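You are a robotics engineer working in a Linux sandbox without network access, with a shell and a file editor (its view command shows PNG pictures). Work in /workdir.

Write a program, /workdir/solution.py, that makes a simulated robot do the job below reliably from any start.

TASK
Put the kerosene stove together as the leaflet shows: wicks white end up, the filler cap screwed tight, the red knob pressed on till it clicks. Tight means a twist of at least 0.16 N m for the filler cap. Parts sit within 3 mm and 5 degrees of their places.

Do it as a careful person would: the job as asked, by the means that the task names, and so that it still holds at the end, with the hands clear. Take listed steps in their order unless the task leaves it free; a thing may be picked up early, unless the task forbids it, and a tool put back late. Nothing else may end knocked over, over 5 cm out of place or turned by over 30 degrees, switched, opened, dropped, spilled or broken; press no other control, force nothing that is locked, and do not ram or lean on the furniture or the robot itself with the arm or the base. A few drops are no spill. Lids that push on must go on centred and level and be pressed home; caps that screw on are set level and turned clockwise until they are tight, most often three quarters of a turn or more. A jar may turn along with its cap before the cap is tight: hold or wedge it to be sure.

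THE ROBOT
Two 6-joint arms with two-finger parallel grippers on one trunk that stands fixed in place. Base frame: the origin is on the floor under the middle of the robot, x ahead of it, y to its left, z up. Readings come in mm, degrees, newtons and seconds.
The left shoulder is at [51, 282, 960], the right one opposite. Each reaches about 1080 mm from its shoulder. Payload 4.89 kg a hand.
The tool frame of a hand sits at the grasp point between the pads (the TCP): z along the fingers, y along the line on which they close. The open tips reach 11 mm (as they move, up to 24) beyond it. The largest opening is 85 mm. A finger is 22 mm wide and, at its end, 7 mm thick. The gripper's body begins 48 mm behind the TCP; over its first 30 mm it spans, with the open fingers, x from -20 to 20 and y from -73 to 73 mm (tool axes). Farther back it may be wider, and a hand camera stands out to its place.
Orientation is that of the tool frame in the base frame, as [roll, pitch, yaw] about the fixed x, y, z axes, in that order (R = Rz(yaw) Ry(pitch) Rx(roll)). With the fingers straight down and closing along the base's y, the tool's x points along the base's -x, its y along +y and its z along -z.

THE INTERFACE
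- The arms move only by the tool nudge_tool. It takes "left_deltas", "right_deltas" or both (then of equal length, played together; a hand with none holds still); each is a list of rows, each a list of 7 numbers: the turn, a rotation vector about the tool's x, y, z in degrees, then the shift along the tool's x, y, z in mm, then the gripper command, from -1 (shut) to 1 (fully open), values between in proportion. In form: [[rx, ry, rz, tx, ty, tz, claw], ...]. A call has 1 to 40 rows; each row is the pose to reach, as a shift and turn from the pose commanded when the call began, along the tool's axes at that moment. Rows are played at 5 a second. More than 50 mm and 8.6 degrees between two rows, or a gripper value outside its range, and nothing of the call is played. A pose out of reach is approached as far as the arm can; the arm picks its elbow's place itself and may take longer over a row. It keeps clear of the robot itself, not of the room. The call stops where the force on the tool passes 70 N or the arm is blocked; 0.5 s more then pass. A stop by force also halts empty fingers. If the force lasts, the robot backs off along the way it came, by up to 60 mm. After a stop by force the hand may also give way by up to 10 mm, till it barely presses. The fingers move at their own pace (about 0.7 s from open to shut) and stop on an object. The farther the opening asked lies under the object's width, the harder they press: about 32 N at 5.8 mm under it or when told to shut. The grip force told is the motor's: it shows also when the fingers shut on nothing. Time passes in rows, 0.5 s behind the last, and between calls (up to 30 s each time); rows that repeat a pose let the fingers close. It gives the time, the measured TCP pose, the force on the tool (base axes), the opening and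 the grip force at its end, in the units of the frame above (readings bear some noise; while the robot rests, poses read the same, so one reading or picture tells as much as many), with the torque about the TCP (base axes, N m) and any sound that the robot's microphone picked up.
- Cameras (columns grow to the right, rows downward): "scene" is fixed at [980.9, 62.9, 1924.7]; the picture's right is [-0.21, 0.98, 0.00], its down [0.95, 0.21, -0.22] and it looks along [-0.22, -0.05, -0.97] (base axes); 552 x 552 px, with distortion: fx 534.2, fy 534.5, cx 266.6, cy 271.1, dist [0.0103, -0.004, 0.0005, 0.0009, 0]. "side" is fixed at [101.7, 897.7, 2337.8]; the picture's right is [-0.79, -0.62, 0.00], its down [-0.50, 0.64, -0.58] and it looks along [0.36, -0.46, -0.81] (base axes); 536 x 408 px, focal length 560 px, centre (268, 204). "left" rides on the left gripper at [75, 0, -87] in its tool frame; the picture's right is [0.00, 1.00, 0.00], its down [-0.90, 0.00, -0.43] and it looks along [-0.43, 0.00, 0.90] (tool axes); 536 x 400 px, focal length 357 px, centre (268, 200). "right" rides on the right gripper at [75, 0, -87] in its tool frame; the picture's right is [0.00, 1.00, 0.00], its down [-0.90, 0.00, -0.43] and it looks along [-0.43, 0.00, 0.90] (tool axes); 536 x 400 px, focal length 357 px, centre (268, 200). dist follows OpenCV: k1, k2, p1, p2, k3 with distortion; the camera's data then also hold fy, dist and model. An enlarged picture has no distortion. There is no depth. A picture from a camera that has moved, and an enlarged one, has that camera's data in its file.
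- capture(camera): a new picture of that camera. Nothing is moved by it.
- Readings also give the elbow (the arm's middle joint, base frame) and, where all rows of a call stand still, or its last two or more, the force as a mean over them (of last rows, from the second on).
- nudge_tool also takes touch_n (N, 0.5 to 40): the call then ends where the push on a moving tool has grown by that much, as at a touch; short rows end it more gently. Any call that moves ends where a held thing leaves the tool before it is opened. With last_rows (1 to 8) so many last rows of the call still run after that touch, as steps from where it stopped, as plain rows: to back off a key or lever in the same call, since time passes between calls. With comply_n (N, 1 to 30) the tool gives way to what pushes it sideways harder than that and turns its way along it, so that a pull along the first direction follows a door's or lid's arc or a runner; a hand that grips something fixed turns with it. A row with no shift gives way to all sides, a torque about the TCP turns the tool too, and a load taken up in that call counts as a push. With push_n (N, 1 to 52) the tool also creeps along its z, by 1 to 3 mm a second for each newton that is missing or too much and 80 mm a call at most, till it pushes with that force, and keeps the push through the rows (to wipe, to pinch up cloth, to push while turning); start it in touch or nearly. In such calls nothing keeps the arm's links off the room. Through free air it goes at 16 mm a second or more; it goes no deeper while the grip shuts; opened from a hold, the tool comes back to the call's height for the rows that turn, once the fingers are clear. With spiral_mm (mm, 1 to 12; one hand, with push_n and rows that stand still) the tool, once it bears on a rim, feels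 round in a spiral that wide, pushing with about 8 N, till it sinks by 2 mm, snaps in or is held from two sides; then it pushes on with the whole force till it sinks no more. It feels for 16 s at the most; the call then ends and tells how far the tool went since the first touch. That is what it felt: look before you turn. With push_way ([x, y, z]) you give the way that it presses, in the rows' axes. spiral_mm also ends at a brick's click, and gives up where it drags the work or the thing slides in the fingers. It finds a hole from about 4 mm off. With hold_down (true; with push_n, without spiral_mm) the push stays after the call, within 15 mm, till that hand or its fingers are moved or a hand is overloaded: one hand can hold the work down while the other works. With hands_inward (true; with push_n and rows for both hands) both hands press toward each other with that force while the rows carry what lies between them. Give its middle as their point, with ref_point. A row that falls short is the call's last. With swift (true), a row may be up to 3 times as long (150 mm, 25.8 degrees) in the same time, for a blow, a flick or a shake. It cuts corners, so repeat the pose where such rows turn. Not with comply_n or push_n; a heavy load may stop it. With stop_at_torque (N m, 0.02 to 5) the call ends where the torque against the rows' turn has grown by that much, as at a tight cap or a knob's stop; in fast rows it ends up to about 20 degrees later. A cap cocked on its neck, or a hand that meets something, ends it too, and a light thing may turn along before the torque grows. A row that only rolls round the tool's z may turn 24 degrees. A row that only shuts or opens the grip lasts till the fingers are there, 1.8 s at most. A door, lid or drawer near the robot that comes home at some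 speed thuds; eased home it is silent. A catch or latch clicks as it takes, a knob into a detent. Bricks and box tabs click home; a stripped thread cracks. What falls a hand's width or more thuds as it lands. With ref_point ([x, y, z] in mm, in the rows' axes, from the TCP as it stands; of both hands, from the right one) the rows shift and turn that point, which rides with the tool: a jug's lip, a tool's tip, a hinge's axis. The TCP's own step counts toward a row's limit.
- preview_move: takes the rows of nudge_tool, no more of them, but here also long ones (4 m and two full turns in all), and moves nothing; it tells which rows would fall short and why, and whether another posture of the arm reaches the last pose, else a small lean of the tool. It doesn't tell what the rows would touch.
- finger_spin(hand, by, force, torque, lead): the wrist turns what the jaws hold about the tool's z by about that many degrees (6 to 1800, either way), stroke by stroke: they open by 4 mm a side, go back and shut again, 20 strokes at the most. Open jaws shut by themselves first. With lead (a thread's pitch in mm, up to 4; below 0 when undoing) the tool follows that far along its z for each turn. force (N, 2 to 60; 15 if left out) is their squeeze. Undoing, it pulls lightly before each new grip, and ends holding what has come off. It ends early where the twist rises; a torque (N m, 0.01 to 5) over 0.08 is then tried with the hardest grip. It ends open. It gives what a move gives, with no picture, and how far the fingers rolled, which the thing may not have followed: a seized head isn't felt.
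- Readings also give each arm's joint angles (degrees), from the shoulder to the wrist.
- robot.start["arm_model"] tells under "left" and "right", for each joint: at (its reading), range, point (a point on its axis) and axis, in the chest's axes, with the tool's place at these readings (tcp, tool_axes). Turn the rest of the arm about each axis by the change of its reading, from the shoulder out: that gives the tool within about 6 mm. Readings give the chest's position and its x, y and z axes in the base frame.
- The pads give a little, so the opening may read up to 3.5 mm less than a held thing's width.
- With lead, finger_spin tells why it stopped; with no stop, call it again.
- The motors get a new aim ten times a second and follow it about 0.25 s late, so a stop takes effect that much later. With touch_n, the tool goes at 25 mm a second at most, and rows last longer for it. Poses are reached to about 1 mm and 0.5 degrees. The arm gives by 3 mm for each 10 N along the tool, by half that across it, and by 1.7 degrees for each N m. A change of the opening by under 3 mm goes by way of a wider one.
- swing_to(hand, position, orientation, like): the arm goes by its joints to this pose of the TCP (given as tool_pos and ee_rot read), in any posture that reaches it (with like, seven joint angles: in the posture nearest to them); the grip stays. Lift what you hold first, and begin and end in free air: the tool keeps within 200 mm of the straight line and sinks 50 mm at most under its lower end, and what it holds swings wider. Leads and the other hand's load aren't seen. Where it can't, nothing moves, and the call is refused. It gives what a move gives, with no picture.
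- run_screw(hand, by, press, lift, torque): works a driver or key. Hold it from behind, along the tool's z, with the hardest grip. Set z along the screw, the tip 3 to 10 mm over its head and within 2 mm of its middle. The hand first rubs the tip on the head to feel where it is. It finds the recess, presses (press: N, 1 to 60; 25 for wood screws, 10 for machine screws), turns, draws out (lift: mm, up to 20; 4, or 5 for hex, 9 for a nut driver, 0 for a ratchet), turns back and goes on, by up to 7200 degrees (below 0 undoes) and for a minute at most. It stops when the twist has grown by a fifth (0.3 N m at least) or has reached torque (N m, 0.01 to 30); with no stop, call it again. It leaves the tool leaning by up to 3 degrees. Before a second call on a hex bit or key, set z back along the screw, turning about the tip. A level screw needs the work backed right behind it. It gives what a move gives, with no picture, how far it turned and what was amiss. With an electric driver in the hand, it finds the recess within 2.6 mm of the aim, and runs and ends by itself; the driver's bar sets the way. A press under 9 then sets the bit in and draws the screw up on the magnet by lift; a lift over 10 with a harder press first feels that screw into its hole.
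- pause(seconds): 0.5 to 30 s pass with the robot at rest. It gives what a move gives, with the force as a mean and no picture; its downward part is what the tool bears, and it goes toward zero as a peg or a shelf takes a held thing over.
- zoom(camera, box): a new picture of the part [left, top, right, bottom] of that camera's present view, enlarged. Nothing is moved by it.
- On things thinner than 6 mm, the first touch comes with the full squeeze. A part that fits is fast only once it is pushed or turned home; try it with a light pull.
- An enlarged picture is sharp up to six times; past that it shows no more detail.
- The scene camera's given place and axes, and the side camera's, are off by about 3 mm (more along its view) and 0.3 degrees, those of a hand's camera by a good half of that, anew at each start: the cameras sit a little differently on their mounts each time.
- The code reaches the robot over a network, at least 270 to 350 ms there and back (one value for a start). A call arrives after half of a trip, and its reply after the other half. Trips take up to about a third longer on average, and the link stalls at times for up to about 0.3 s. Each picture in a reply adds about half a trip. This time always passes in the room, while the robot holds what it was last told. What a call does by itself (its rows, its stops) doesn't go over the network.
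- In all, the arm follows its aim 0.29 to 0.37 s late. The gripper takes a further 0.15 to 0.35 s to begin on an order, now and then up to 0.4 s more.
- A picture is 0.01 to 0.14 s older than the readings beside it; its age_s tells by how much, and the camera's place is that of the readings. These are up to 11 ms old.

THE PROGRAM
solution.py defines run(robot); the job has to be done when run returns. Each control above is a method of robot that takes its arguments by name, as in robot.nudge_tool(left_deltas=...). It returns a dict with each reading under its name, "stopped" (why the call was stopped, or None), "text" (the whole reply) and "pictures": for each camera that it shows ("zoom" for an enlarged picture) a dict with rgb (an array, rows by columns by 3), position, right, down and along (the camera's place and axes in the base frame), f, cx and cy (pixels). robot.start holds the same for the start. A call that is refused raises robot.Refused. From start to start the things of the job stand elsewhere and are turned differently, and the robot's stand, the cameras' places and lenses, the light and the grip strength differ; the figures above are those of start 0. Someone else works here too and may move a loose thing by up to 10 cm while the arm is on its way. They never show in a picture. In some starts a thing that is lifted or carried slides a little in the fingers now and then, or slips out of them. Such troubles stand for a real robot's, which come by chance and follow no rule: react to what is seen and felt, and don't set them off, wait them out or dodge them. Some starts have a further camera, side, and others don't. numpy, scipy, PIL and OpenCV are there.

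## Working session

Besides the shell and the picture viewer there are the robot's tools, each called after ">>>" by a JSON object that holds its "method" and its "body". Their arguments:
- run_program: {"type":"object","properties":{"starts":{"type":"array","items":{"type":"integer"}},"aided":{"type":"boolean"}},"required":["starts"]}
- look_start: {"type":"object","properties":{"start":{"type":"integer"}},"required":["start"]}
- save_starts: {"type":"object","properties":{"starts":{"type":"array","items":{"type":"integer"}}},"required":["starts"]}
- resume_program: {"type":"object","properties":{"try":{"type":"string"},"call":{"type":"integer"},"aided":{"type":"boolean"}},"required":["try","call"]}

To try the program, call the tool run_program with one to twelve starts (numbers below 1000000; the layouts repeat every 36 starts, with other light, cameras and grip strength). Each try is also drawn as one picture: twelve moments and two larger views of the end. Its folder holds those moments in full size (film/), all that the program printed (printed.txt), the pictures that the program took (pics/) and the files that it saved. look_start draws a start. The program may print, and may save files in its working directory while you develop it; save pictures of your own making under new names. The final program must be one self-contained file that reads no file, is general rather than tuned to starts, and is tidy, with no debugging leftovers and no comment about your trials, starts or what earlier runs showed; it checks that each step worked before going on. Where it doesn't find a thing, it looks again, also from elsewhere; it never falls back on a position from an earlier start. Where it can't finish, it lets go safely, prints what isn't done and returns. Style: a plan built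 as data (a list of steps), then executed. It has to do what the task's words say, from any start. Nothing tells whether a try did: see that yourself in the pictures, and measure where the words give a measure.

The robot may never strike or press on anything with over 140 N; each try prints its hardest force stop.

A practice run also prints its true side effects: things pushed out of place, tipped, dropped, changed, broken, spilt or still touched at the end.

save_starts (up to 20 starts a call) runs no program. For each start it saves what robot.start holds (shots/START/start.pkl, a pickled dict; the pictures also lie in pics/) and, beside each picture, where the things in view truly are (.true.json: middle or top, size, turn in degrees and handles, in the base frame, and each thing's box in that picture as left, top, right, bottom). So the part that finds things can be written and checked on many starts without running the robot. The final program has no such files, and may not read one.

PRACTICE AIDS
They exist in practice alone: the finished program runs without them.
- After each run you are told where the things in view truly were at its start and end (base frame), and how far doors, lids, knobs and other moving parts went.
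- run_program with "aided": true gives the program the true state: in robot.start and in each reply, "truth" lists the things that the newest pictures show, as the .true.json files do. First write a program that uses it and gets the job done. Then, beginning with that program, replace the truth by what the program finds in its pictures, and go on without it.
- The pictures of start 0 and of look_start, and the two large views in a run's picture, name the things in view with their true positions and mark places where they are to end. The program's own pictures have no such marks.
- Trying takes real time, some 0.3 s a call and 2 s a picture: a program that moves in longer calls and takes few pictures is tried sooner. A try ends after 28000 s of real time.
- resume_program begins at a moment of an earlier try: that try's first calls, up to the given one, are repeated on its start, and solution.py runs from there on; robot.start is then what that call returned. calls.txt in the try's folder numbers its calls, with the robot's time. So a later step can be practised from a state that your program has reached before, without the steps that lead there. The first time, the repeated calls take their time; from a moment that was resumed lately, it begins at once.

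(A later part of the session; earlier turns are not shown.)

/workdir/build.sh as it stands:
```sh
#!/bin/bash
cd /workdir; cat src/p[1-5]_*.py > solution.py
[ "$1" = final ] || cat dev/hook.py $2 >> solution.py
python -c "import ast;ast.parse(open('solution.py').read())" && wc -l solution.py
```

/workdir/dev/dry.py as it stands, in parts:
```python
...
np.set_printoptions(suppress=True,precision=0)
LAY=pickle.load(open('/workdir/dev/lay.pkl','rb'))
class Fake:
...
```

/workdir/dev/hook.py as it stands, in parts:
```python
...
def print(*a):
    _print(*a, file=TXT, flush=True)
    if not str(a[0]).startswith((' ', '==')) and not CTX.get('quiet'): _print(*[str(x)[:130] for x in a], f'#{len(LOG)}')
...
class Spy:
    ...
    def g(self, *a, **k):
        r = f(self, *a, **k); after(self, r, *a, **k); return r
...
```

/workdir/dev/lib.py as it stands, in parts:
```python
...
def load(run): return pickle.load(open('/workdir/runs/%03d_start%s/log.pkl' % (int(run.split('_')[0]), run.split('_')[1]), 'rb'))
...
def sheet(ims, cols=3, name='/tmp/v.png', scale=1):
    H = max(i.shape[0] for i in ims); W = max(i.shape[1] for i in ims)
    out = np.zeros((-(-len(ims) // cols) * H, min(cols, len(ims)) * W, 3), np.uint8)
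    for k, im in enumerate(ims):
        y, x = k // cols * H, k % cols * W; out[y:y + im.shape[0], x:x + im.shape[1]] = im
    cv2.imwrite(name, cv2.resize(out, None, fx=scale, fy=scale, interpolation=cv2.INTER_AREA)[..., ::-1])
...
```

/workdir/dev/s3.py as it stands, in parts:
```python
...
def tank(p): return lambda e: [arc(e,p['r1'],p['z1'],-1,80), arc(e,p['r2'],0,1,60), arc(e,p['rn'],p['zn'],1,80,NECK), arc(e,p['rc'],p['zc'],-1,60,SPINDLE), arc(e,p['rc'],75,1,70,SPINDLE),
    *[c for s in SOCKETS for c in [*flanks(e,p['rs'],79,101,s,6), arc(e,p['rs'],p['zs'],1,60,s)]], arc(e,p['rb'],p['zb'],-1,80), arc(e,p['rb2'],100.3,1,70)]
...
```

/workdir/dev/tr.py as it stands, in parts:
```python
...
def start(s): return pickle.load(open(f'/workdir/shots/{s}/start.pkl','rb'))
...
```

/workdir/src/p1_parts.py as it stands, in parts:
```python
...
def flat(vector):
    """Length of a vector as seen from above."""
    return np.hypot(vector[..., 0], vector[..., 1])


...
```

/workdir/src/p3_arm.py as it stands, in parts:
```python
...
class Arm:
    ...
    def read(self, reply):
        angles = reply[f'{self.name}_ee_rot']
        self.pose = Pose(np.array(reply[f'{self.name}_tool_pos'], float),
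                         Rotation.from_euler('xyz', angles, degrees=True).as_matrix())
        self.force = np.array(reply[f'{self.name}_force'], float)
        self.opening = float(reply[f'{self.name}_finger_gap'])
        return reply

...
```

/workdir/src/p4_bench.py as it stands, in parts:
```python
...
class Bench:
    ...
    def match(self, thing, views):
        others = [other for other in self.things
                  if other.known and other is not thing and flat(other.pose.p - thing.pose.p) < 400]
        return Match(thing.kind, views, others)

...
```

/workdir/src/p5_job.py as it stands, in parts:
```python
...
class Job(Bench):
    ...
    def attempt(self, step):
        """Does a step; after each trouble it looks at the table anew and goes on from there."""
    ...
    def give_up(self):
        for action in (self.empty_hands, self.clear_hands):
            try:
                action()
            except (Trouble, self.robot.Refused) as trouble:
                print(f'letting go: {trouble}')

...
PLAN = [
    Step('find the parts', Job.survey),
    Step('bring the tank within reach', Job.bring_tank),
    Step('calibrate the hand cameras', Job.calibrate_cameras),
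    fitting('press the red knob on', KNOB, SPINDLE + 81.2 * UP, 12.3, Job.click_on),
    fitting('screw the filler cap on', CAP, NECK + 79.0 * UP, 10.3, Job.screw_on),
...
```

>>> {"method": "run_program", "body": {"starts": [217,224,225,226,227,228,229,230,231,232,233,234]}}

```text
start 217: the program ran to its end; ended at 1364 s after 515 calls; force stops 0; side effects: none; picture: runs/042_start217/film.png
truly, at the start (base frame, mm): stove tank middle [900.0, -50.0, 794.0], turned -90.0 degrees; wick middle [783.0, -286.0, 766.0], turned -92.0 degrees; wick middle [782.0, -322.0, 766.0], turned -92.0 degrees; wick middle [780.0, -358.0, 766.0], turned -92.0 degrees; wick middle [821.0, -287.0, 766.0], turned -92.0 degrees; wick middle [820.0, -323.0, 766.0], turned -92.0 degrees; wick middle [818.0, -359.0, 766.0], turned -92.0 degrees; inner chimney middle [962.0, -462.0, 777.0], turned 164.0 degrees; outer chimney middle [1075.0, -463.0, 787.0], turned -171.0 degrees; heat shield middle [958.0, -278.0, 795.0], turned 3.0 degrees; flame spreader middle [751.0, -566.0, 753.0], turned 49.0 degrees; stove post middle [726.0, 308.0, 818.0], turned -93.0 degrees; stove post middle [724.0, 262.0, 818.0], turned -93.0 degrees; stove post middle [722.0, 216.0, 818.0], turned -93.0 degrees; stove post middle [719.0, 170.0, 818.0], turned -93.0 degrees; pan support middle [925.0, 289.0, 751.0], turned -60.0 degrees
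truly, at the end (base frame, mm): stove tank middle [809.0, -17.0, 794.0], turned -72.0 degrees; wick middle [779.0, -43.0, 846.0], turned -122.0 degrees; wick middle [806.0, -56.0, 846.0], turned -92.0 degrees; wick middle [838.0, 8.0, 846.0], turned -12.0 degrees; wick middle [812.0, 21.0, 846.0], turned -92.0 degrees; inner chimney middle [809.0, -17.0, 877.0], turned -169.0 degrees; outer chimney middle [809.0, -18.0, 872.0], turned -134.0 degrees; heat shield middle [809.0, -18.0, 870.0], turned 31.0 degrees; flame spreader middle [809.0, -17.0, 920.0], turned 89.0 degrees; stove post middle [718.0, 28.0, 888.0], turned -112.0 degrees; stove post middle [855.0, 74.0, 888.0], turned -109.0 degrees; stove post middle [900.0, -64.0, 888.0], turned -112.0 degrees; stove post middle [763.0, -109.0, 888.0], turned -109.0 degrees; pan support middle [809.0, -17.0, 961.0], turned -72.0 degrees; filler cap middle [777.0, 78.0, 826.0], turned -173.0 degrees; wick knob middle [713.0, -49.0, 831.0], turned -156.0 degrees
put wick 8 in: the wick slipped out of the fingers #93
found wick on None [ 810 -307  779] lean 1 to 152  #117
The stove is put together. #194
END 1718s real #194

start 224: the program ran to its end; ended at 1206 s after 480 calls; force stops 0; side effects: none; picture: runs/042_start224/film.png
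truly, at the start (base frame, mm): stove tank middle [931.0, 171.0, 794.0], turned 179.0 degrees; wick middle [711.0, -140.0, 766.0], turned -64.0 degrees; wick middle [726.0, -173.0, 766.0], turned -64.0 degrees; wick middle [742.0, -205.0, 766.0], turned -64.0 degrees; wick middle [757.0, -237.0, 766.0], turned -64.0 degrees; wick middle [745.0, -124.0, 766.0], turned -64.0 degrees; wick middle [761.0, -156.0, 766.0], turned -64.0 degrees; wick middle [776.0, -189.0, 766.0], turned -64.0 degrees; wick middle [792.0, -221.0, 766.0], turned -64.0 degrees; inner chimney middle [774.0, -318.0, 777.0], turned -68.0 degrees; outer chimney middle [982.0, -316.0, 787.0], turned -152.0 degrees; heat shield middle [989.0, -108.0, 795.0], turned 15.0 degrees; flame spreader middle [679.0, -362.0, 753.0], turned 112.0 degrees; stove post middle [695.0, 557.0, 818.0], turned -94.0 degrees; stove post middle [692.0, 511.0, 818.0], turned -94.0 degrees; stove post middle [688.0, 465.0, 818.0], turned -94.0 degrees
truly, at the end (base frame, mm): stove tank middle [801.0, 48.0, 794.0], turned -133.0 degrees; wick middle [817.0, 13.0, 846.0], turned -23.0 degrees; wick middle [786.0, 12.0, 846.0], turned -55.0 degrees; wick middle [815.0, 85.0, 846.0], turned -62.0 degrees; wick middle [785.0, 84.0, 846.0], turned -44.0 degrees; inner chimney middle [800.0, 49.0, 877.0], turned -42.0 degrees; outer chimney middle [801.0, 49.0, 872.0], turned -126.0 degrees; heat shield middle [802.0, 49.0, 870.0], turned 31.0 degrees; flame spreader middle [800.0, 50.0, 920.0], turned 148.0 degrees; stove post middle [798.0, 150.0, 888.0], turned -133.0 degrees; stove post middle [903.0, 51.0, 888.0], turned -123.0 degrees; stove post middle [804.0, -54.0, 888.0], turned -134.0 degrees; stove post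 middle [699.0, 45.0, 888.0], turned -123.0 degrees; pan support middle [801.0, 48.0, 961.0], turned 137.0 degrees; filler cap middle [870.0, 122.0, 826.0], turned -100.0 degrees; wick knob middle [727.0, 117.0, 831.0], turned 136.0 degrees
The stove is put together. #166
END 1519s real #166

start 225: the program ran to its end; ended at 1205 s after 456 calls; force stops 0; side effects: none; picture: runs/042_start225/film.png
truly, at the start (base frame, mm): stove tank middle [854.0, 89.0, 794.0], turned -91.0 degrees; wick middle [719.0, -79.0, 766.0], turned -104.0 degrees; wick middle [710.0, -114.0, 766.0], turned -104.0 degrees; wick middle [701.0, -149.0, 766.0], turned -104.0 degrees; wick middle [692.0, -184.0, 766.0], turned -104.0 degrees; wick middle [756.0, -89.0, 766.0], turned -104.0 degrees; wick middle [747.0, -123.0, 766.0], turned -104.0 degrees; wick middle [738.0, -158.0, 766.0], turned -104.0 degrees; wick middle [729.0, -193.0, 766.0], turned -104.0 degrees; inner chimney middle [652.0, -294.0, 777.0], turned 28.0 degrees; outer chimney middle [833.0, -417.0, 787.0], turned -68.0 degrees; heat shield middle [941.0, -171.0, 795.0], turned -77.0 degrees; flame spreader middle [774.0, -278.0, 753.0], turned -114.0 degrees; stove post middle [675.0, 462.0, 818.0], turned -88.0 degrees; stove post middle [676.0, 416.0, 818.0], turned -88.0 degrees; stove post middle [678.0, 370.0, 818.0], turned -88.0 degrees
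truly, at the end (base frame, mm): stove tank middle [746.0, 112.0, 794.0], turned -90.0 degrees; wick middle [710.0, 97.0, 846.0], turned -110.0 degrees; wick middle [731.0, 77.0, 846.0], turned -59.0 degrees; wick middle [760.0, 76.0, 846.0], turned -111.0 degrees; wick middle [782.0, 97.0, 846.0], turned -80.0 degrees; wick middle [781.0, 127.0, 846.0], turned -80.0 degrees; wick middle [761.0, 148.0, 846.0], turned -59.0 degrees; wick middle [731.0, 148.0, 846.0], turned -111.0 degrees; wick middle [709.0, 127.0, 846.0], turned -50.0 degrees; inner chimney middle [746.0, 112.0, 877.0], turned 57.0 degrees; outer chimney middle [745.0, 113.0, 872.0], turned -69.0 degrees; heat shield middle [746.0, 113.0, 870.0], turned -47.0 degrees; flame spreader middle [746.0, 113.0, 920.0], turned -84.0 degrees; stove post middle [673.0, 184.0, 888.0], turned -110.0 degrees; stove post middle [818.0, 185.0, 888.0], turned -110.0 degrees; stove post middle [818.0, 40.0, 888.0], turned -120.0 degrees
The stove is put together. #160
END 1470s real #160

start 226: the program ran to its end; ended at 1143 s after 447 calls; force stops 0; side effects: none; picture: runs/042_start226/film.png
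truly, at the start (base frame, mm): stove tank middle [835.0, -44.0, 794.0], turned -98.0 degrees; wick middle [653.0, -257.0, 766.0], turned -80.0 degrees; wick middle [659.0, -292.0, 766.0], turned -80.0 degrees; wick middle [666.0, -328.0, 766.0], turned -80.0 degrees; wick middle [672.0, -363.0, 766.0], turned -80.0 degrees; wick middle [690.0, -250.0, 766.0], turned -80.0 degrees; wick middle [696.0, -285.0, 766.0], turned -80.0 degrees; wick middle [703.0, -321.0, 766.0], turned -80.0 degrees; wick middle [709.0, -356.0, 766.0], turned -80.0 degrees; inner chimney middle [823.0, -404.0, 777.0], turned 109.0 degrees; outer chimney middle [953.0, -496.0, 787.0], turned -84.0 degrees; heat shield middle [956.0, -304.0, 795.0], turned -91.0 degrees; flame spreader middle [821.0, -245.0, 753.0], turned 164.0 degrees; stove post middle [692.0, 320.0, 818.0], turned -89.0 degrees; stove post middle [692.0, 274.0, 818.0], turned -89.0 degrees; stove post middle [693.0, 228.0, 818.0], turned -89.0 degrees
truly, at the end (base frame, mm): stove tank middle [805.0, -23.0, 794.0], turned -99.0 degrees; wick middle [767.0, -32.0, 846.0], turned -56.0 degrees; wick middle [784.0, -56.0, 846.0], turned -68.0 degrees; wick middle [842.0, -13.0, 846.0], turned -19.0 degrees; wick middle [825.0, 10.0, 846.0], turned -57.0 degrees; inner chimney middle [805.0, -23.0, 877.0], turned 141.0 degrees; outer chimney middle [804.0, -22.0, 872.0], turned -52.0 degrees; heat shield middle [804.0, -23.0, 870.0], turned -70.0 degrees; flame spreader middle [805.0, -22.0, 920.0], turned -174.0 degrees; stove post middle [744.0, 59.0, 888.0], turned -108.0 degrees; stove post middle [887.0, 38.0, 888.0], turned -108.0 degrees; stove post middle [865.0, -105.0, 888.0], turned -108.0 degrees;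 stove post middle [723.0, -84.0, 888.0], turned -108.0 degrees; pan support middle [805.0, -22.0, 961.0], turned 171.0 degrees; filler cap middle [820.0, 77.0, 826.0], turned 15.0 degrees; wick knob middle [705.0, -8.0, 831.0], turned 93.0 degrees
The stove is put together. #161
END 1499s real #161

start 227: the program ran to its end; ended at 1271 s after 496 calls; force stops 0; side effects: none; picture: runs/042_start227/film.png
truly, at the start (base frame, mm): stove tank middle [900.0, 50.0, 794.0], turned -90.0 degrees; wick middle [735.0, -175.0, 766.0], turned -81.0 degrees; wick middle [741.0, -211.0, 766.0], turned -81.0 degrees; wick middle [747.0, -246.0, 766.0], turned -81.0 degrees; wick middle [752.0, -282.0, 766.0], turned -81.0 degrees; wick middle [773.0, -169.0, 766.0], turned -81.0 degrees; wick middle [779.0, -205.0, 766.0], turned -81.0 degrees; wick middle [784.0, -240.0, 766.0], turned -81.0 degrees; wick middle [790.0, -276.0, 766.0], turned -81.0 degrees; inner chimney middle [876.0, -309.0, 777.0], turned -70.0 degrees; outer chimney middle [1019.0, -370.0, 787.0], turned 10.0 degrees; heat shield middle [1046.0, -194.0, 795.0], turned -86.0 degrees; flame spreader middle [721.0, -93.0, 753.0], turned -102.0 degrees; stove post middle [724.0, 407.0, 818.0], turned -95.0 degrees; stove post middle [720.0, 362.0, 818.0], turned -95.0 degrees; stove post middle [716.0, 316.0, 818.0], turned -95.0 degrees
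truly, at the end (base frame, mm): stove tank middle [796.0, 82.0, 794.0], turned -70.0 degrees; wick middle [767.0, 55.0, 846.0], turned -70.0 degrees; wick middle [794.0, 43.0, 846.0], turned -80.0 degrees; wick middle [824.0, 108.0, 846.0], turned 4.0 degrees; wick middle [797.0, 121.0, 846.0], turned -39.0 degrees; inner chimney middle [796.0, 81.0, 877.0], turned -40.0 degrees; outer chimney middle [797.0, 81.0, 872.0], turned 41.0 degrees; heat shield middle [796.0, 82.0, 870.0], turned -95.0 degrees; flame spreader middle [795.0, 81.0, 920.0], turned -92.0 degrees; stove post middle [703.0, 125.0, 888.0], turned -119.0 degrees; stove post middle [839.0, 174.0, 888.0], turned -111.0 degrees; stove post middle [888.0, 39.0, 888.0], turned -120.0 degrees; stove post middle [753.0, -11.0, 888.0], turned -109.0 degrees; pan support middle [795.0, 82.0, 961.0], turned -160.0 degrees; filler cap middle [761.0, 177.0, 826.0], turned 115.0 degrees; wick knob middle [701.0, 47.0, 831.0], turned 82.0 degrees
bring the tank within reach: the tank is not where it was expected #15
The stove is put together. #180
END 1631s real #180

start 228: the program ran to its end; ended at 1181 s after 462 calls; force stops 0; side effects: none; picture: runs/042_start228/film.png
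truly, at the start (base frame, mm): stove tank middle [880.0, 42.0, 794.0], turned -87.0 degrees; wick middle [671.0, -151.0, 766.0], turned -79.0 degrees; wick middle [678.0, -186.0, 766.0], turned -79.0 degrees; wick middle [685.0, -222.0, 766.0], turned -79.0 degrees; wick middle [691.0, -257.0, 766.0], turned -79.0 degrees; wick middle [708.0, -144.0, 766.0], turned -79.0 degrees; wick middle [715.0, -179.0, 766.0], turned -79.0 degrees; wick middle [722.0, -214.0, 766.0], turned -79.0 degrees; wick middle [729.0, -250.0, 766.0], turned -79.0 degrees; inner chimney middle [780.0, -467.0, 777.0], turned 101.0 degrees; outer chimney middle [996.0, -366.0, 787.0], turned 79.0 degrees; heat shield middle [910.0, -182.0, 795.0], turned -90.0 degrees; flame spreader middle [811.0, -347.0, 753.0], turned -171.0 degrees; stove post middle [675.0, 470.0, 818.0], turned -93.0 degrees; stove post middle [672.0, 424.0, 818.0], turned -93.0 degrees; stove post middle [670.0, 379.0, 818.0], turned -93.0 degrees
truly, at the end (base frame, mm): stove tank middle [803.0, 28.0, 794.0], turned -87.0 degrees; wick middle [768.0, 11.0, 846.0], turned -66.0 degrees; wick middle [790.0, -9.0, 846.0], turned -55.0 degrees; wick middle [838.0, 44.0, 846.0], turned -14.0 degrees; wick middle [816.0, 65.0, 846.0], turned -66.0 degrees; inner chimney middle [802.0, 28.0, 877.0], turned 133.0 degrees; outer chimney middle [803.0, 29.0, 872.0], turned 111.0 degrees; heat shield middle [803.0, 28.0, 870.0], turned -78.0 degrees; flame spreader middle [801.0, 28.0, 920.0], turned -147.0 degrees; stove post middle [728.0, 97.0, 888.0], turned -126.0 degrees; stove post middle [872.0, 104.0, 888.0], turned -127.0 degrees; stove post middle [878.0, -41.0, 888.0], turned -117.0 degrees; stove post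 middle [734.0, -48.0, 888.0], turned -128.0 degrees; pan support middle [804.0, 29.0, 961.0], turned -177.0 degrees; filler cap middle [798.0, 129.0, 826.0], turned 170.0 degrees; wick knob middle [702.0, 23.0, 831.0], turned 42.0 degrees
The stove is put together. #160
END 1484s real #160

start 229: the program ran to its end; ended at 1428 s after 550 calls; force stops 0; side effects: none; picture: runs/042_start229/film.png
truly, at the start (base frame, mm): stove tank middle [882.0, -5.0, 794.0], turned 88.0 degrees; wick middle [671.0, -136.0, 766.0], turned -85.0 degrees; wick middle [674.0, -172.0, 766.0], turned -85.0 degrees; wick middle [677.0, -208.0, 766.0], turned -85.0 degrees; wick middle [680.0, -244.0, 766.0], turned -85.0 degrees; wick middle [709.0, -133.0, 766.0], turned -85.0 degrees; wick middle [712.0, -169.0, 766.0], turned -85.0 degrees; wick middle [715.0, -205.0, 766.0], turned -85.0 degrees; wick middle [718.0, -241.0, 766.0], turned -85.0 degrees; inner chimney middle [811.0, -462.0, 777.0], turned -78.0 degrees; outer chimney middle [966.0, -455.0, 787.0], turned 175.0 degrees; heat shield middle [989.0, -240.0, 795.0], turned 96.0 degrees; flame spreader middle [845.0, -340.0, 753.0], turned 119.0 degrees; stove post middle [676.0, 383.0, 818.0], turned -93.0 degrees; stove post middle [673.0, 337.0, 818.0], turned -93.0 degrees; stove post middle [671.0, 291.0, 818.0], turned -93.0 degrees
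truly, at the end (base frame, mm): stove tank middle [800.0, 33.0, 794.0], turned 89.0 degrees; wick middle [836.0, 48.0, 846.0], turned -59.0 degrees; wick middle [815.0, 69.0, 846.0], turned -58.0 degrees; wick middle [764.0, 19.0, 846.0], turned -31.0 degrees; wick middle [784.0, -3.0, 846.0], turned -70.0 degrees; inner chimney middle [800.0, 34.0, 877.0], turned -49.0 degrees; outer chimney middle [800.0, 33.0, 872.0], turned -155.0 degrees; heat shield middle [800.0, 33.0, 870.0], turned 124.0 degrees; flame spreader middle [800.0, 35.0, 920.0], turned 139.0 degrees; stove post middle [871.0, -40.0, 888.0], turned -121.0 degrees; stove post middle [727.0, -37.0, 888.0], turned -130.0 degrees; stove post middle [729.0, 107.0, 888.0], turned -100.0 degrees; stove post middle [873.0, 104.0, 888.0], turned -100.0 degrees; pan support middle [800.0, 33.0, 961.0], turned -91.0 degrees; filler cap middle [798.0, -68.0, 826.0], turned -159.0 degrees; wick knob middle [901.0, 32.0, 831.0], turned 38.0 degrees
put wick 7 in: the wick slipped out of the fingers #83
found wick on None [ 690 -210  761] lean 86 to -177  #107
set the outer chimney on: the outer chimney slipped out of the fingers #138
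set the heat shield on: the heat shield slipped out of the fingers #155
The stove is put together. #203
END 1817s real #203

start 230: the program ran to its end; ended at 1537 s after 588 calls; force stops 0; side effects: none; picture: runs/042_start230/film.png
truly, at the start (base frame, mm): stove tank middle [930.0, 47.0, 794.0], turned -92.0 degrees; wick middle [710.0, -128.0, 766.0], turned -83.0 degrees; wick middle [714.0, -164.0, 766.0], turned -83.0 degrees; wick middle [719.0, -200.0, 766.0], turned -83.0 degrees; wick middle [723.0, -235.0, 766.0], turned -83.0 degrees; wick middle [747.0, -123.0, 766.0], turned -83.0 degrees; wick middle [752.0, -159.0, 766.0], turned -83.0 degrees; wick middle [756.0, -195.0, 766.0], turned -83.0 degrees; wick middle [761.0, -231.0, 766.0], turned -83.0 degrees; inner chimney middle [805.0, -451.0, 777.0], turned -112.0 degrees; outer chimney middle [965.0, -434.0, 787.0], turned 9.0 degrees; heat shield middle [1029.0, -232.0, 795.0], turned -2.0 degrees; flame spreader middle [867.0, -250.0, 753.0], turned -32.0 degrees; stove post middle [746.0, 448.0, 818.0], turned -92.0 degrees; stove post middle [744.0, 402.0, 818.0], turned -92.0 degrees; stove post middle [742.0, 356.0, 818.0], turned -92.0 degrees
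truly, at the end (base frame, mm): stove tank middle [798.0, 54.0, 794.0], turned -73.0 degrees; wick middle [768.0, 29.0, 846.0], turned -113.0 degrees; wick middle [794.0, 15.0, 846.0], turned -83.0 degrees; wick middle [823.0, 24.0, 846.0], turned -20.0 degrees; wick middle [828.0, 79.0, 846.0], turned -93.0 degrees; wick middle [801.0, 93.0, 846.0], turned -54.0 degrees; inner chimney middle [798.0, 54.0, 877.0], turned -74.0 degrees; outer chimney middle [797.0, 55.0, 872.0], turned 37.0 degrees; heat shield middle [797.0, 54.0, 870.0], turned 35.0 degrees; flame spreader middle [797.0, 55.0, 920.0], turned -9.0 degrees; stove post middle [708.0, 102.0, 888.0], turned -121.0 degrees; stove post middle [845.0, 144.0, 888.0], turned -116.0 degrees; stove post middle [888.0, 7.0, 888.0], turned -123.0 degrees; stove post middle [750.0, -36.0, 888.0], turned -112.0 degrees; pan support middle [798.0, 55.0, 961.0], turned -73.0 degrees; filler cap middle [768.0, 151.0, 826.0], turned 155.0 degrees
put wick 3 in: the flame spreader seems to have been moved #57
put wick 3 in: the wick slipped out of the fingers #68
found wick on wick block [ 718 -199  765] lean 1 to 16  #80
put wick 3 in: the wick slipped out of the fingers #81
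found wick on wick block [ 717 -200  765] lean 6 to -161  #93
put wick 5 in: the wick slipped out of the fingers #109
found wick on None [ 681 -270  744] lean 87 to 131  #133
The stove is put together. #236
END 1899s real #236

start 231: the program ran to its end; ended at 1361 s after 513 calls; force stops 0; side effects: none; picture: runs/042_start231/film.png
truly, at the start (base frame, mm): stove tank middle [864.0, 49.0, 794.0], turned -178.0 degrees; wick middle [659.0, -128.0, 766.0], turned -95.0 degrees; wick middle [655.0, -164.0, 766.0], turned -95.0 degrees; wick middle [652.0, -200.0, 766.0], turned -95.0 degrees; wick middle [649.0, -236.0, 766.0], turned -95.0 degrees; wick middle [696.0, -132.0, 766.0], turned -95.0 degrees; wick middle [693.0, -168.0, 766.0], turned -95.0 degrees; wick middle [690.0, -204.0, 766.0], turned -95.0 degrees; wick middle [686.0, -239.0, 766.0], turned -95.0 degrees; inner chimney middle [792.0, -171.0, 777.0], turned -72.0 degrees; outer chimney middle [1128.0, -305.0, 787.0], turned 146.0 degrees; heat shield middle [960.0, -179.0, 795.0], turned -91.0 degrees; flame spreader middle [782.0, -332.0, 753.0], turned -71.0 degrees; stove post middle [688.0, 504.0, 818.0], turned -93.0 degrees; stove post middle [685.0, 458.0, 818.0], turned -93.0 degrees; stove post middle [683.0, 412.0, 818.0], turned -93.0 degrees
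truly, at the end (base frame, mm): stove tank middle [798.0, 38.0, 794.0], turned -138.0 degrees; wick middle [781.0, 2.0, 846.0], turned -158.0 degrees; wick middle [811.0, 2.0, 846.0], turned -80.0 degrees; wick middle [815.0, 73.0, 846.0], turned -67.0 degrees; wick middle [785.0, 74.0, 846.0], turned -79.0 degrees; inner chimney middle [798.0, 38.0, 877.0], turned -60.0 degrees; outer chimney middle [798.0, 39.0, 872.0], turned -179.0 degrees; heat shield middle [799.0, 38.0, 870.0], turned -69.0 degrees; flame spreader middle [798.0, 38.0, 920.0], turned -49.0 degrees; stove post middle [803.0, 140.0, 888.0], turned -112.0 degrees; stove post middle [900.0, 33.0, 888.0], turned -125.0 degrees; stove post middle [793.0, -64.0, 888.0], turned -137.0 degrees; stove post middle [697.0, 43.0, 888.0], turned -118.0 degrees; pan support middle [798.0, 38.0, 961.0], turned 132.0 degrees; filler cap middle [873.0, 106.0, 826.0], turned -136.0 degrees; wick knob middle [730.0, 113.0, 831.0], turned 138.0 degrees
bring the tank within reach: the tank is not where it was expected #18
put on None [937.3 -376.5 740.0 lean 0.0 yaw 0.0] #122
lay the pan support on: the pan support slipped out of the fingers #172
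The stove is put together. #184
END 1588s real #184

start 232: the program ran to its end; ended at 1222 s after 473 calls; force stops 0; side effects: none; picture: runs/042_start232/film.png
truly, at the start (base frame, mm): stove tank middle [873.0, 34.0, 794.0], turned -91.0 degrees; wick middle [737.0, -131.0, 766.0], turned -88.0 degrees; wick middle [738.0, -167.0, 766.0], turned -88.0 degrees; wick middle [740.0, -203.0, 766.0], turned -88.0 degrees; wick middle [741.0, -239.0, 766.0], turned -88.0 degrees; wick middle [775.0, -129.0, 766.0], turned -88.0 degrees; wick middle [776.0, -165.0, 766.0], turned -88.0 degrees; wick middle [778.0, -201.0, 766.0], turned -88.0 degrees; wick middle [779.0, -237.0, 766.0], turned -88.0 degrees; inner chimney middle [851.0, -474.0, 777.0], turned 120.0 degrees; outer chimney middle [1131.0, -344.0, 787.0], turned 80.0 degrees; heat shield middle [939.0, -230.0, 795.0], turned -89.0 degrees; flame spreader middle [798.0, -355.0, 753.0], turned -85.0 degrees; stove post middle [683.0, 394.0, 818.0], turned -89.0 degrees; stove post middle [684.0, 348.0, 818.0], turned -89.0 degrees; stove post middle [685.0, 302.0, 818.0], turned -89.0 degrees
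truly, at the end (base frame, mm): stove tank middle [773.0, 66.0, 794.0], turned -91.0 degrees; wick middle [737.0, 52.0, 846.0], turned -112.0 degrees; wick middle [757.0, 31.0, 846.0], turned -70.0 degrees; wick middle [787.0, 30.0, 846.0], turned -122.0 degrees; wick middle [809.0, 80.0, 846.0], turned -82.0 degrees; wick middle [788.0, 101.0, 846.0], turned -151.0 degrees; wick middle [759.0, 102.0, 846.0], turned -111.0 degrees; inner chimney middle [773.0, 66.0, 877.0], turned 159.0 degrees; outer chimney middle [773.0, 66.0, 872.0], turned 110.0 degrees; heat shield middle [773.0, 65.0, 870.0], turned -71.0 degrees; flame spreader middle [773.0, 67.0, 920.0], turned -46.0 degrees; stove post middle [703.0, 139.0, 888.0], turned -111.0 degrees; stove post middle [847.0, 137.0, 888.0], turned -101.0 degrees; stove post middle [843.0, -8.0, 888.0], turned -111.0 degrees; stove post middle [699.0, -5.0, 888.0], turned -111.0 degrees; pan support middle [773.0, 66.0, 961.0], turned -1.0 degrees
put on None [937.2 -423.7 740.0 lean 0.0 yaw 0.0] #114
The stove is put together. #166
END 1552s real #166

start 233: the program ran to its end; ended at 1422 s after 547 calls; force stops 0; side effects: none; picture: runs/042_start233/film.png
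truly, at the start (base frame, mm): stove tank middle [861.0, 118.0, 794.0], turned -88.0 degrees; wick middle [794.0, -68.0, 766.0], turned -104.0 degrees; wick middle [785.0, -103.0, 766.0], turned -104.0 degrees; wick middle [776.0, -138.0, 766.0], turned -104.0 degrees; wick middle [767.0, -172.0, 766.0], turned -104.0 degrees; wick middle [830.0, -77.0, 766.0], turned -104.0 degrees; wick middle [822.0, -112.0, 766.0], turned -104.0 degrees; wick middle [813.0, -147.0, 766.0], turned -104.0 degrees; wick middle [804.0, -182.0, 766.0], turned -104.0 degrees; inner chimney middle [840.0, -335.0, 777.0], turned 144.0 degrees; outer chimney middle [977.0, -318.0, 787.0], turned -83.0 degrees; heat shield middle [982.0, -140.0, 795.0], turned 94.0 degrees; flame spreader middle [741.0, -332.0, 753.0], turned 3.0 degrees; stove post middle [752.0, 502.0, 818.0], turned -115.0 degrees; stove post middle [733.0, 460.0, 818.0], turned -115.0 degrees; stove post middle [714.0, 418.0, 818.0], turned -115.0 degrees
truly, at the end (base frame, mm): stove tank middle [743.0, 111.0, 794.0], turned -87.0 degrees; wick middle [707.0, 94.0, 846.0], turned -109.0 degrees; wick middle [730.0, 74.0, 846.0], turned -147.0 degrees; wick middle [760.0, 75.0, 846.0], turned -117.0 degrees; wick middle [778.0, 128.0, 846.0], turned -78.0 degrees; wick middle [756.0, 147.0, 846.0], turned -150.0 degrees; wick middle [726.0, 146.0, 846.0], turned -107.0 degrees; inner chimney middle [743.0, 110.0, 877.0], turned 179.0 degrees; outer chimney middle [743.0, 112.0, 872.0], turned -50.0 degrees; heat shield middle [743.0, 110.0, 870.0], turned 116.0 degrees; flame spreader middle [743.0, 110.0, 920.0], turned 35.0 degrees; stove post middle [667.0, 179.0, 888.0], turned -137.0 degrees; stove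 post middle [811.0, 187.0, 888.0], turned -139.0 degrees; stove post middle [819.0, 42.0, 888.0], turned -148.0 degrees; stove post middle [675.0, 35.0, 888.0], turned -137.0 degrees; pan support middle [744.0, 111.0, 961.0], turned -87.0 degrees
screw the filler cap on: the filler cap slipped out of the fingers #34
screw the filler cap on: the filler cap is upside down #45
put on None [642.3 -19.7 754.4 lean 90.0 yaw -135.6] #59
put on None [642.3 -19.7 740.0 lean 0.0 yaw -135.6] #64
The stove is put together. #198
END 1721s real #198

start 234: the program ran to its end; ended at 1381 s after 532 calls; force stops 0; side effects: none; picture: runs/042_start234/film.png
truly, at the start (base frame, mm): stove tank middle [934.0, -67.0, 794.0], turned -86.0 degrees; wick middle [742.0, -251.0, 766.0], turned -98.0 degrees; wick middle [737.0, -287.0, 766.0], turned -98.0 degrees; wick middle [732.0, -322.0, 766.0], turned -98.0 degrees; wick middle [727.0, -358.0, 766.0], turned -98.0 degrees; wick middle [779.0, -256.0, 766.0], turned -98.0 degrees; wick middle [775.0, -292.0, 766.0], turned -98.0 degrees; wick middle [770.0, -327.0, 766.0], turned -98.0 degrees; wick middle [765.0, -363.0, 766.0], turned -98.0 degrees; inner chimney middle [772.0, -530.0, 777.0], turned -22.0 degrees; outer chimney middle [965.0, -478.0, 787.0], turned -17.0 degrees; heat shield middle [993.0, -310.0, 795.0], turned 83.0 degrees; flame spreader middle [734.0, -79.0, 753.0], turned -68.0 degrees; stove post middle [713.0, 348.0, 818.0], turned -89.0 degrees; stove post middle [715.0, 302.0, 818.0], turned -89.0 degrees; stove post middle [716.0, 256.0, 818.0], turned -89.0 degrees
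truly, at the end (base frame, mm): stove tank middle [919.0, -31.0, 794.0], turned -50.0 degrees; wick middle [901.0, -65.0, 846.0], turned -131.0 degrees; wick middle [930.0, -68.0, 846.0], turned -130.0 degrees; wick middle [953.0, -49.0, 846.0], turned -30.0 degrees; wick middle [955.0, -19.0, 846.0], turned -71.0 degrees; wick middle [936.0, 4.0, 846.0], turned -121.0 degrees; wick middle [907.0, 7.0, 846.0], turned -71.0 degrees; wick middle [884.0, -13.0, 846.0], turned -30.0 degrees; inner chimney middle [919.0, -32.0, 877.0], turned 17.0 degrees; outer chimney middle [918.0, -30.0, 872.0], turned 24.0 degrees; heat shield middle [919.0, -31.0, 870.0], turned 102.0 degrees; flame spreader middle [919.0, -33.0, 920.0], turned -69.0 degrees; stove post middle [817.0, -22.0, 888.0], turned -119.0 degrees; stove post middle [928.0, 71.0, 888.0], turned -100.0 degrees; stove post middle [1021.0, -40.0, 888.0], turned -100.0 degrees; stove post middle [909.0, -133.0, 888.0], turned -110.0 degrees
bring the tank within reach: the tank slipped out of the fingers #18
put wick 1 in: the flame spreader seems to have been moved #58
set the flame spreader on: the flame spreader is not where it was expected #131
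The stove is put together. #198
END 1616s real #198
```

```bash
cd /workdir; cp -r src old/src_v6; python dev/stat.py 42 420
```

```text
042_start217 32 N left 8 in; !put wick 8 in: the wick slipped out of the fingers; !found wick on None [ 810 -307  779] lean 1 to 152 ; BIG(pan support True slid [0.4 0.3 4.2] turn [-1.5 -0.2 0.1])
042_start224 21 N 
042_start225 23 N 
042_start226 26 N 
042_start227 32 N !bring the tank within reach: the tank is not where it was expected
042_start228 42 N spiral(4 in)
042_start229 29 N BIG(red knob True slid [-0.6 0.3 -1.3] turn [-14.3 2.1 -21.4]); left 7 in; !put wick 7 in: the wick slipped out of the fingers; !found wick on None [ 690 -210  761] lean 86 to -177 ; left chimney on; !set the outer chimney on: the outer chimney slipped out of the fingers; left shield on; !set the heat shield on: the heat shield slipped out of the fingers
042_start230 29 N !put wick 3 in: the flame spreader seems to have been moved; left 3 in; !put wick 3 in: the wick slipped out of the fingers; !found wick on wick block [ 718 -199  765] lean 1 to 16 ; left 3 in; !put wick 3 in: the wick slipped out of the fingers; !found wick on wick block [ 717 -200  765] lean 6 to -161 ; !put wick 5 in: the wick slipped out of the fingers; left 5 in; !found wick on None [ 681 -270  744] lean 87 to 1
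042_start231 37 N !bring the tank within reach: the tank is not where it was expected; spiral(cap on); BIG(outer chimney True slid [-4. -0.6 4.1] turn [-0.4 -0.4 0.6]); spiral(4 in); left support on; !lay the pan support on: the pan support slipped out of the fingers
042_start232 43 N 
042_start233 41 N left cap on; !screw the filler cap on: the filler cap slipped out of the fingers; !screw the filler cap on: the filler cap is upside down; BIG(inner chimney True slid [-0.5 0.2 6.8] turn [ 0.2 -0.5 0. ])
042_start234 22 N left within reach; !bring the tank within reach: the tank slipped out of the fingers; spiral(cap on); !put wick 1 in: the flame spreader seems to have been moved; !set the flame spreader on: the flame spreader is not where it was expected
SITS max xy,z,lean: {'red knob': [1.3, 1.2, 1.5], 'filler cap': [1.4, 1.0, 2.1], 'wick': [1.2, 0.6, 1.9], 'inner chimney': [0.9, 0.2, 0.4], 'flame spreader': [1.9, 0.7, 1.5], 'outer chimney': [1.3, 1.2, 0.4], 'heat shield': [1.3, 0.5, 0.3], 'post': [1.9, 1.3, 1.0], 'pan support': [1.0, 1.0, 0.2]}
support min/5%: {'tank': (0.0, 0.21), 'pan support': (0.14, 0.64), 'red knob': (0.49, 0.63), 'hole': (0.0, 0.04), 'flame spreader': (0.31, 0.45), 'filler cap': (0.3, 0.57), 'wick block': (0.77, 0.88), 'heat shield': (0.5, 0.67), 'wick': (0.0, 0.0), 'post block': (0.93, 0.97), 'outer chimney': (0.19, 0.47), 'inner chimney': (0.36, 0.74), 'post': (0.6, 0.68)}
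```

View /workdir/runs/042_start234/film.png

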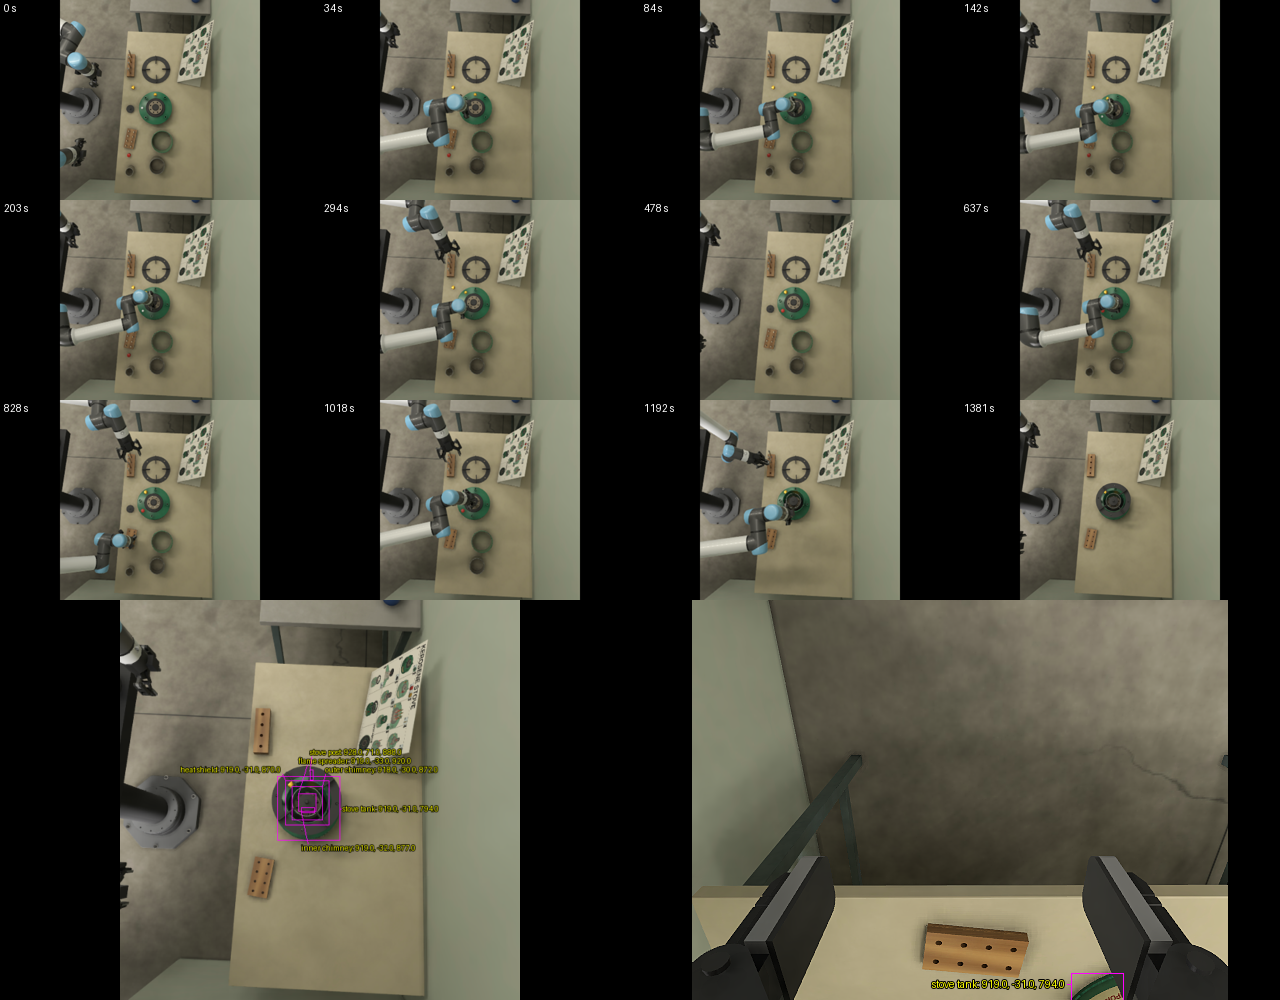

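```bash
cd /workdir/dev; cat > wicks.py <<'E'
# wicks.py RUN starts... : last view of the wick step of each start
import sys; sys.path.insert(0,'/workdir/dev')
from lib import *
ims=[]
for s in sys.argv[2:]:
    L=load(f'{sys.argv[1]}_{s}'); ids=[i for i,e in enumerate(L) if e['step']=='put wick 8 in']
    im=cv2.resize(cv2.imdecode(L[ids[-1]]['png'],1),(400,300)); cv2.putText(im,s,(5,20),0,0.7,(255,255,0),2); ims.append(im); del L
sheet(ims,4)
E
python wicks.py 42 217 229 230 233
```

```text
(no output)
```

View /tmp/v.png

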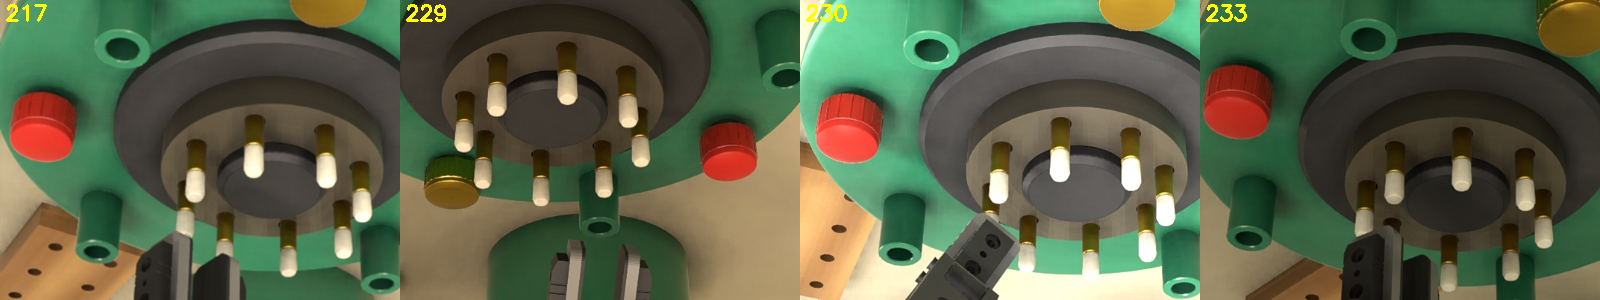

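```bash
cd /workdir; grep -l -i "crack" runs/04*/log.txt runs/03[0-8]*/log.txt | head; cat > /tmp/a.py <<'E'
import glob,re,numpy as np
for f in sorted(glob.glob('/workdir/runs/0[2-4]*/log.txt')):
    if f.split('/')[3][:3] not in ('023','024','025','029','030','032','038','042'): continue
    L=open(f).read().split('\n'); g=None
    for i,l in enumerate(L):
        m=re.match(r'   \d+[lr] t(\d+) n(\d+) \[(.*?)\]',l)
        if m: cur=(int(m[1]),np.array(m[3].split(),float))
        if l.startswith('  GRASP'): g=cur
        if 'slipped out' in l and 'tank' not in l:
            d=cur[1]-g[1]; print(l.split(': the ')[1].split(' slip')[0][:8], f'up {d[2]:.0f} across {np.hypot(*d[:2]):.0f}', end=' | ')
E
python /tmp/a.py
```

```text
heat shi up 210 across 259 | heat shi up 133 across 1 | filler c up 32 across 1 | wick up 136 across 0 | wick up 138 across 1 | wick up 137 across 143 | wick up 143 across 1 | outer ch up 198 across 1 | wick up 136 across 3 | inner ch up 142 across 3 | flame sp up 189 across 177 | pan supp up 174 across 3 | outer ch up 198 across 1 | outer ch up 181 across 4 | outer ch up 204 across 2 | heat shi up 194 across 2 | wick up 137 across 2 | wick up 135 across 2 | wick up 138 across 157 | flame sp up 192 across 2 | outer ch up 33 across 2 | wick up 135 across 1 | pan supp up 32 across 0 | pan supp up 32 across 1 | outer ch up 30 across 2 | inner ch up 139 across 2 | post up 31 across 1 | wick up 137 across 1 | red knob up 32 across 1 | inner ch up 31 across 0 | outer ch up 183 across 2 | filler c up 165 across 3 | wick up 136 across 1 | wick up 137 across 177 | pan supp up 235 across 2 | wick up 137 across 159 | wick up 136 across 7 | outer ch up 32 across 0 | heat shi up 197 across 1 | wick up 136 across 1 | wick up 32 across 1 | wick up 136 across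 0 | pan supp up 179 across 1 | filler c up 32 across 1 | 
```

```bash
cd /workdir; cat > dev/inject.py <<'E'

CTX['dump'] = True
CHANCE = {'wick': 0.3, 'post': 0.3}
def _run(robot):
    job = Job(robot); rng = np.random.default_rng(int(abs(robot.start['left_tool_pos'][0]) * 10) + SEED); done = set(); inner = robot.r; mode = {}
    CTX['quiet'] = True
    class Dropper:
        def __getattr__(self, name): return getattr(inner, name)
        def nudge_tool(self, **k):
            for arm in job.arms:
                rows = k.get(arm.name + '_deltas'); t = arm.load
                if not (rows and t and t.seat) or t in done: continue
                way = arm.aim.R @ rows[-1][3:6]
                if mode.setdefault(t, rng.random() < 0.75) and way[2] > 50 or flat(way) > 60:
                    done.add(t)
                    if rng.random() < CHANCE.get(t.kind.name, 0.45):
                        n = int(rng.integers(0, min(len(rows), 4))); wide = (t.kind.grip.width + 4) / 42.5 - 1
                        rows = rows[:n + 3] + [rows[min(n + 2, len(rows) - 1)]] * 3
                        rows = [r[:6] + [wide if i >= n else -1.0] for i, r in enumerate(rows)]
                        rows = (rows + [rows[-1][:6] + [-1.0]] * 5)[:40]
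                        rep = dict(inner.nudge_tool(**{arm.name + '_deltas': rows})); print('DROP', t.kind.name, f'row {n}')
                        return rep
            return inner.nudge_tool(**k)
    robot.r = Dropper(); ok = bad = 0
    for index, step in enumerate(PLAN):
        if job.attempt(step): ok += 1; continue
        print('FAILED', step.title); _print('FAILED', step.title); bad += 1
        job.give_up()
        for t in job.things[1:]:
            if t.lost: job.things.remove(t)
        if index < 3 or job.tank.lost or bad > 1: break
    _print('steps', ok, 'failed', bad)
SEED = 0
E
./build.sh dev dev/inject.py; rm -f runs/04[01]_*/log.pkl
```

```text
2116 solution.py
```

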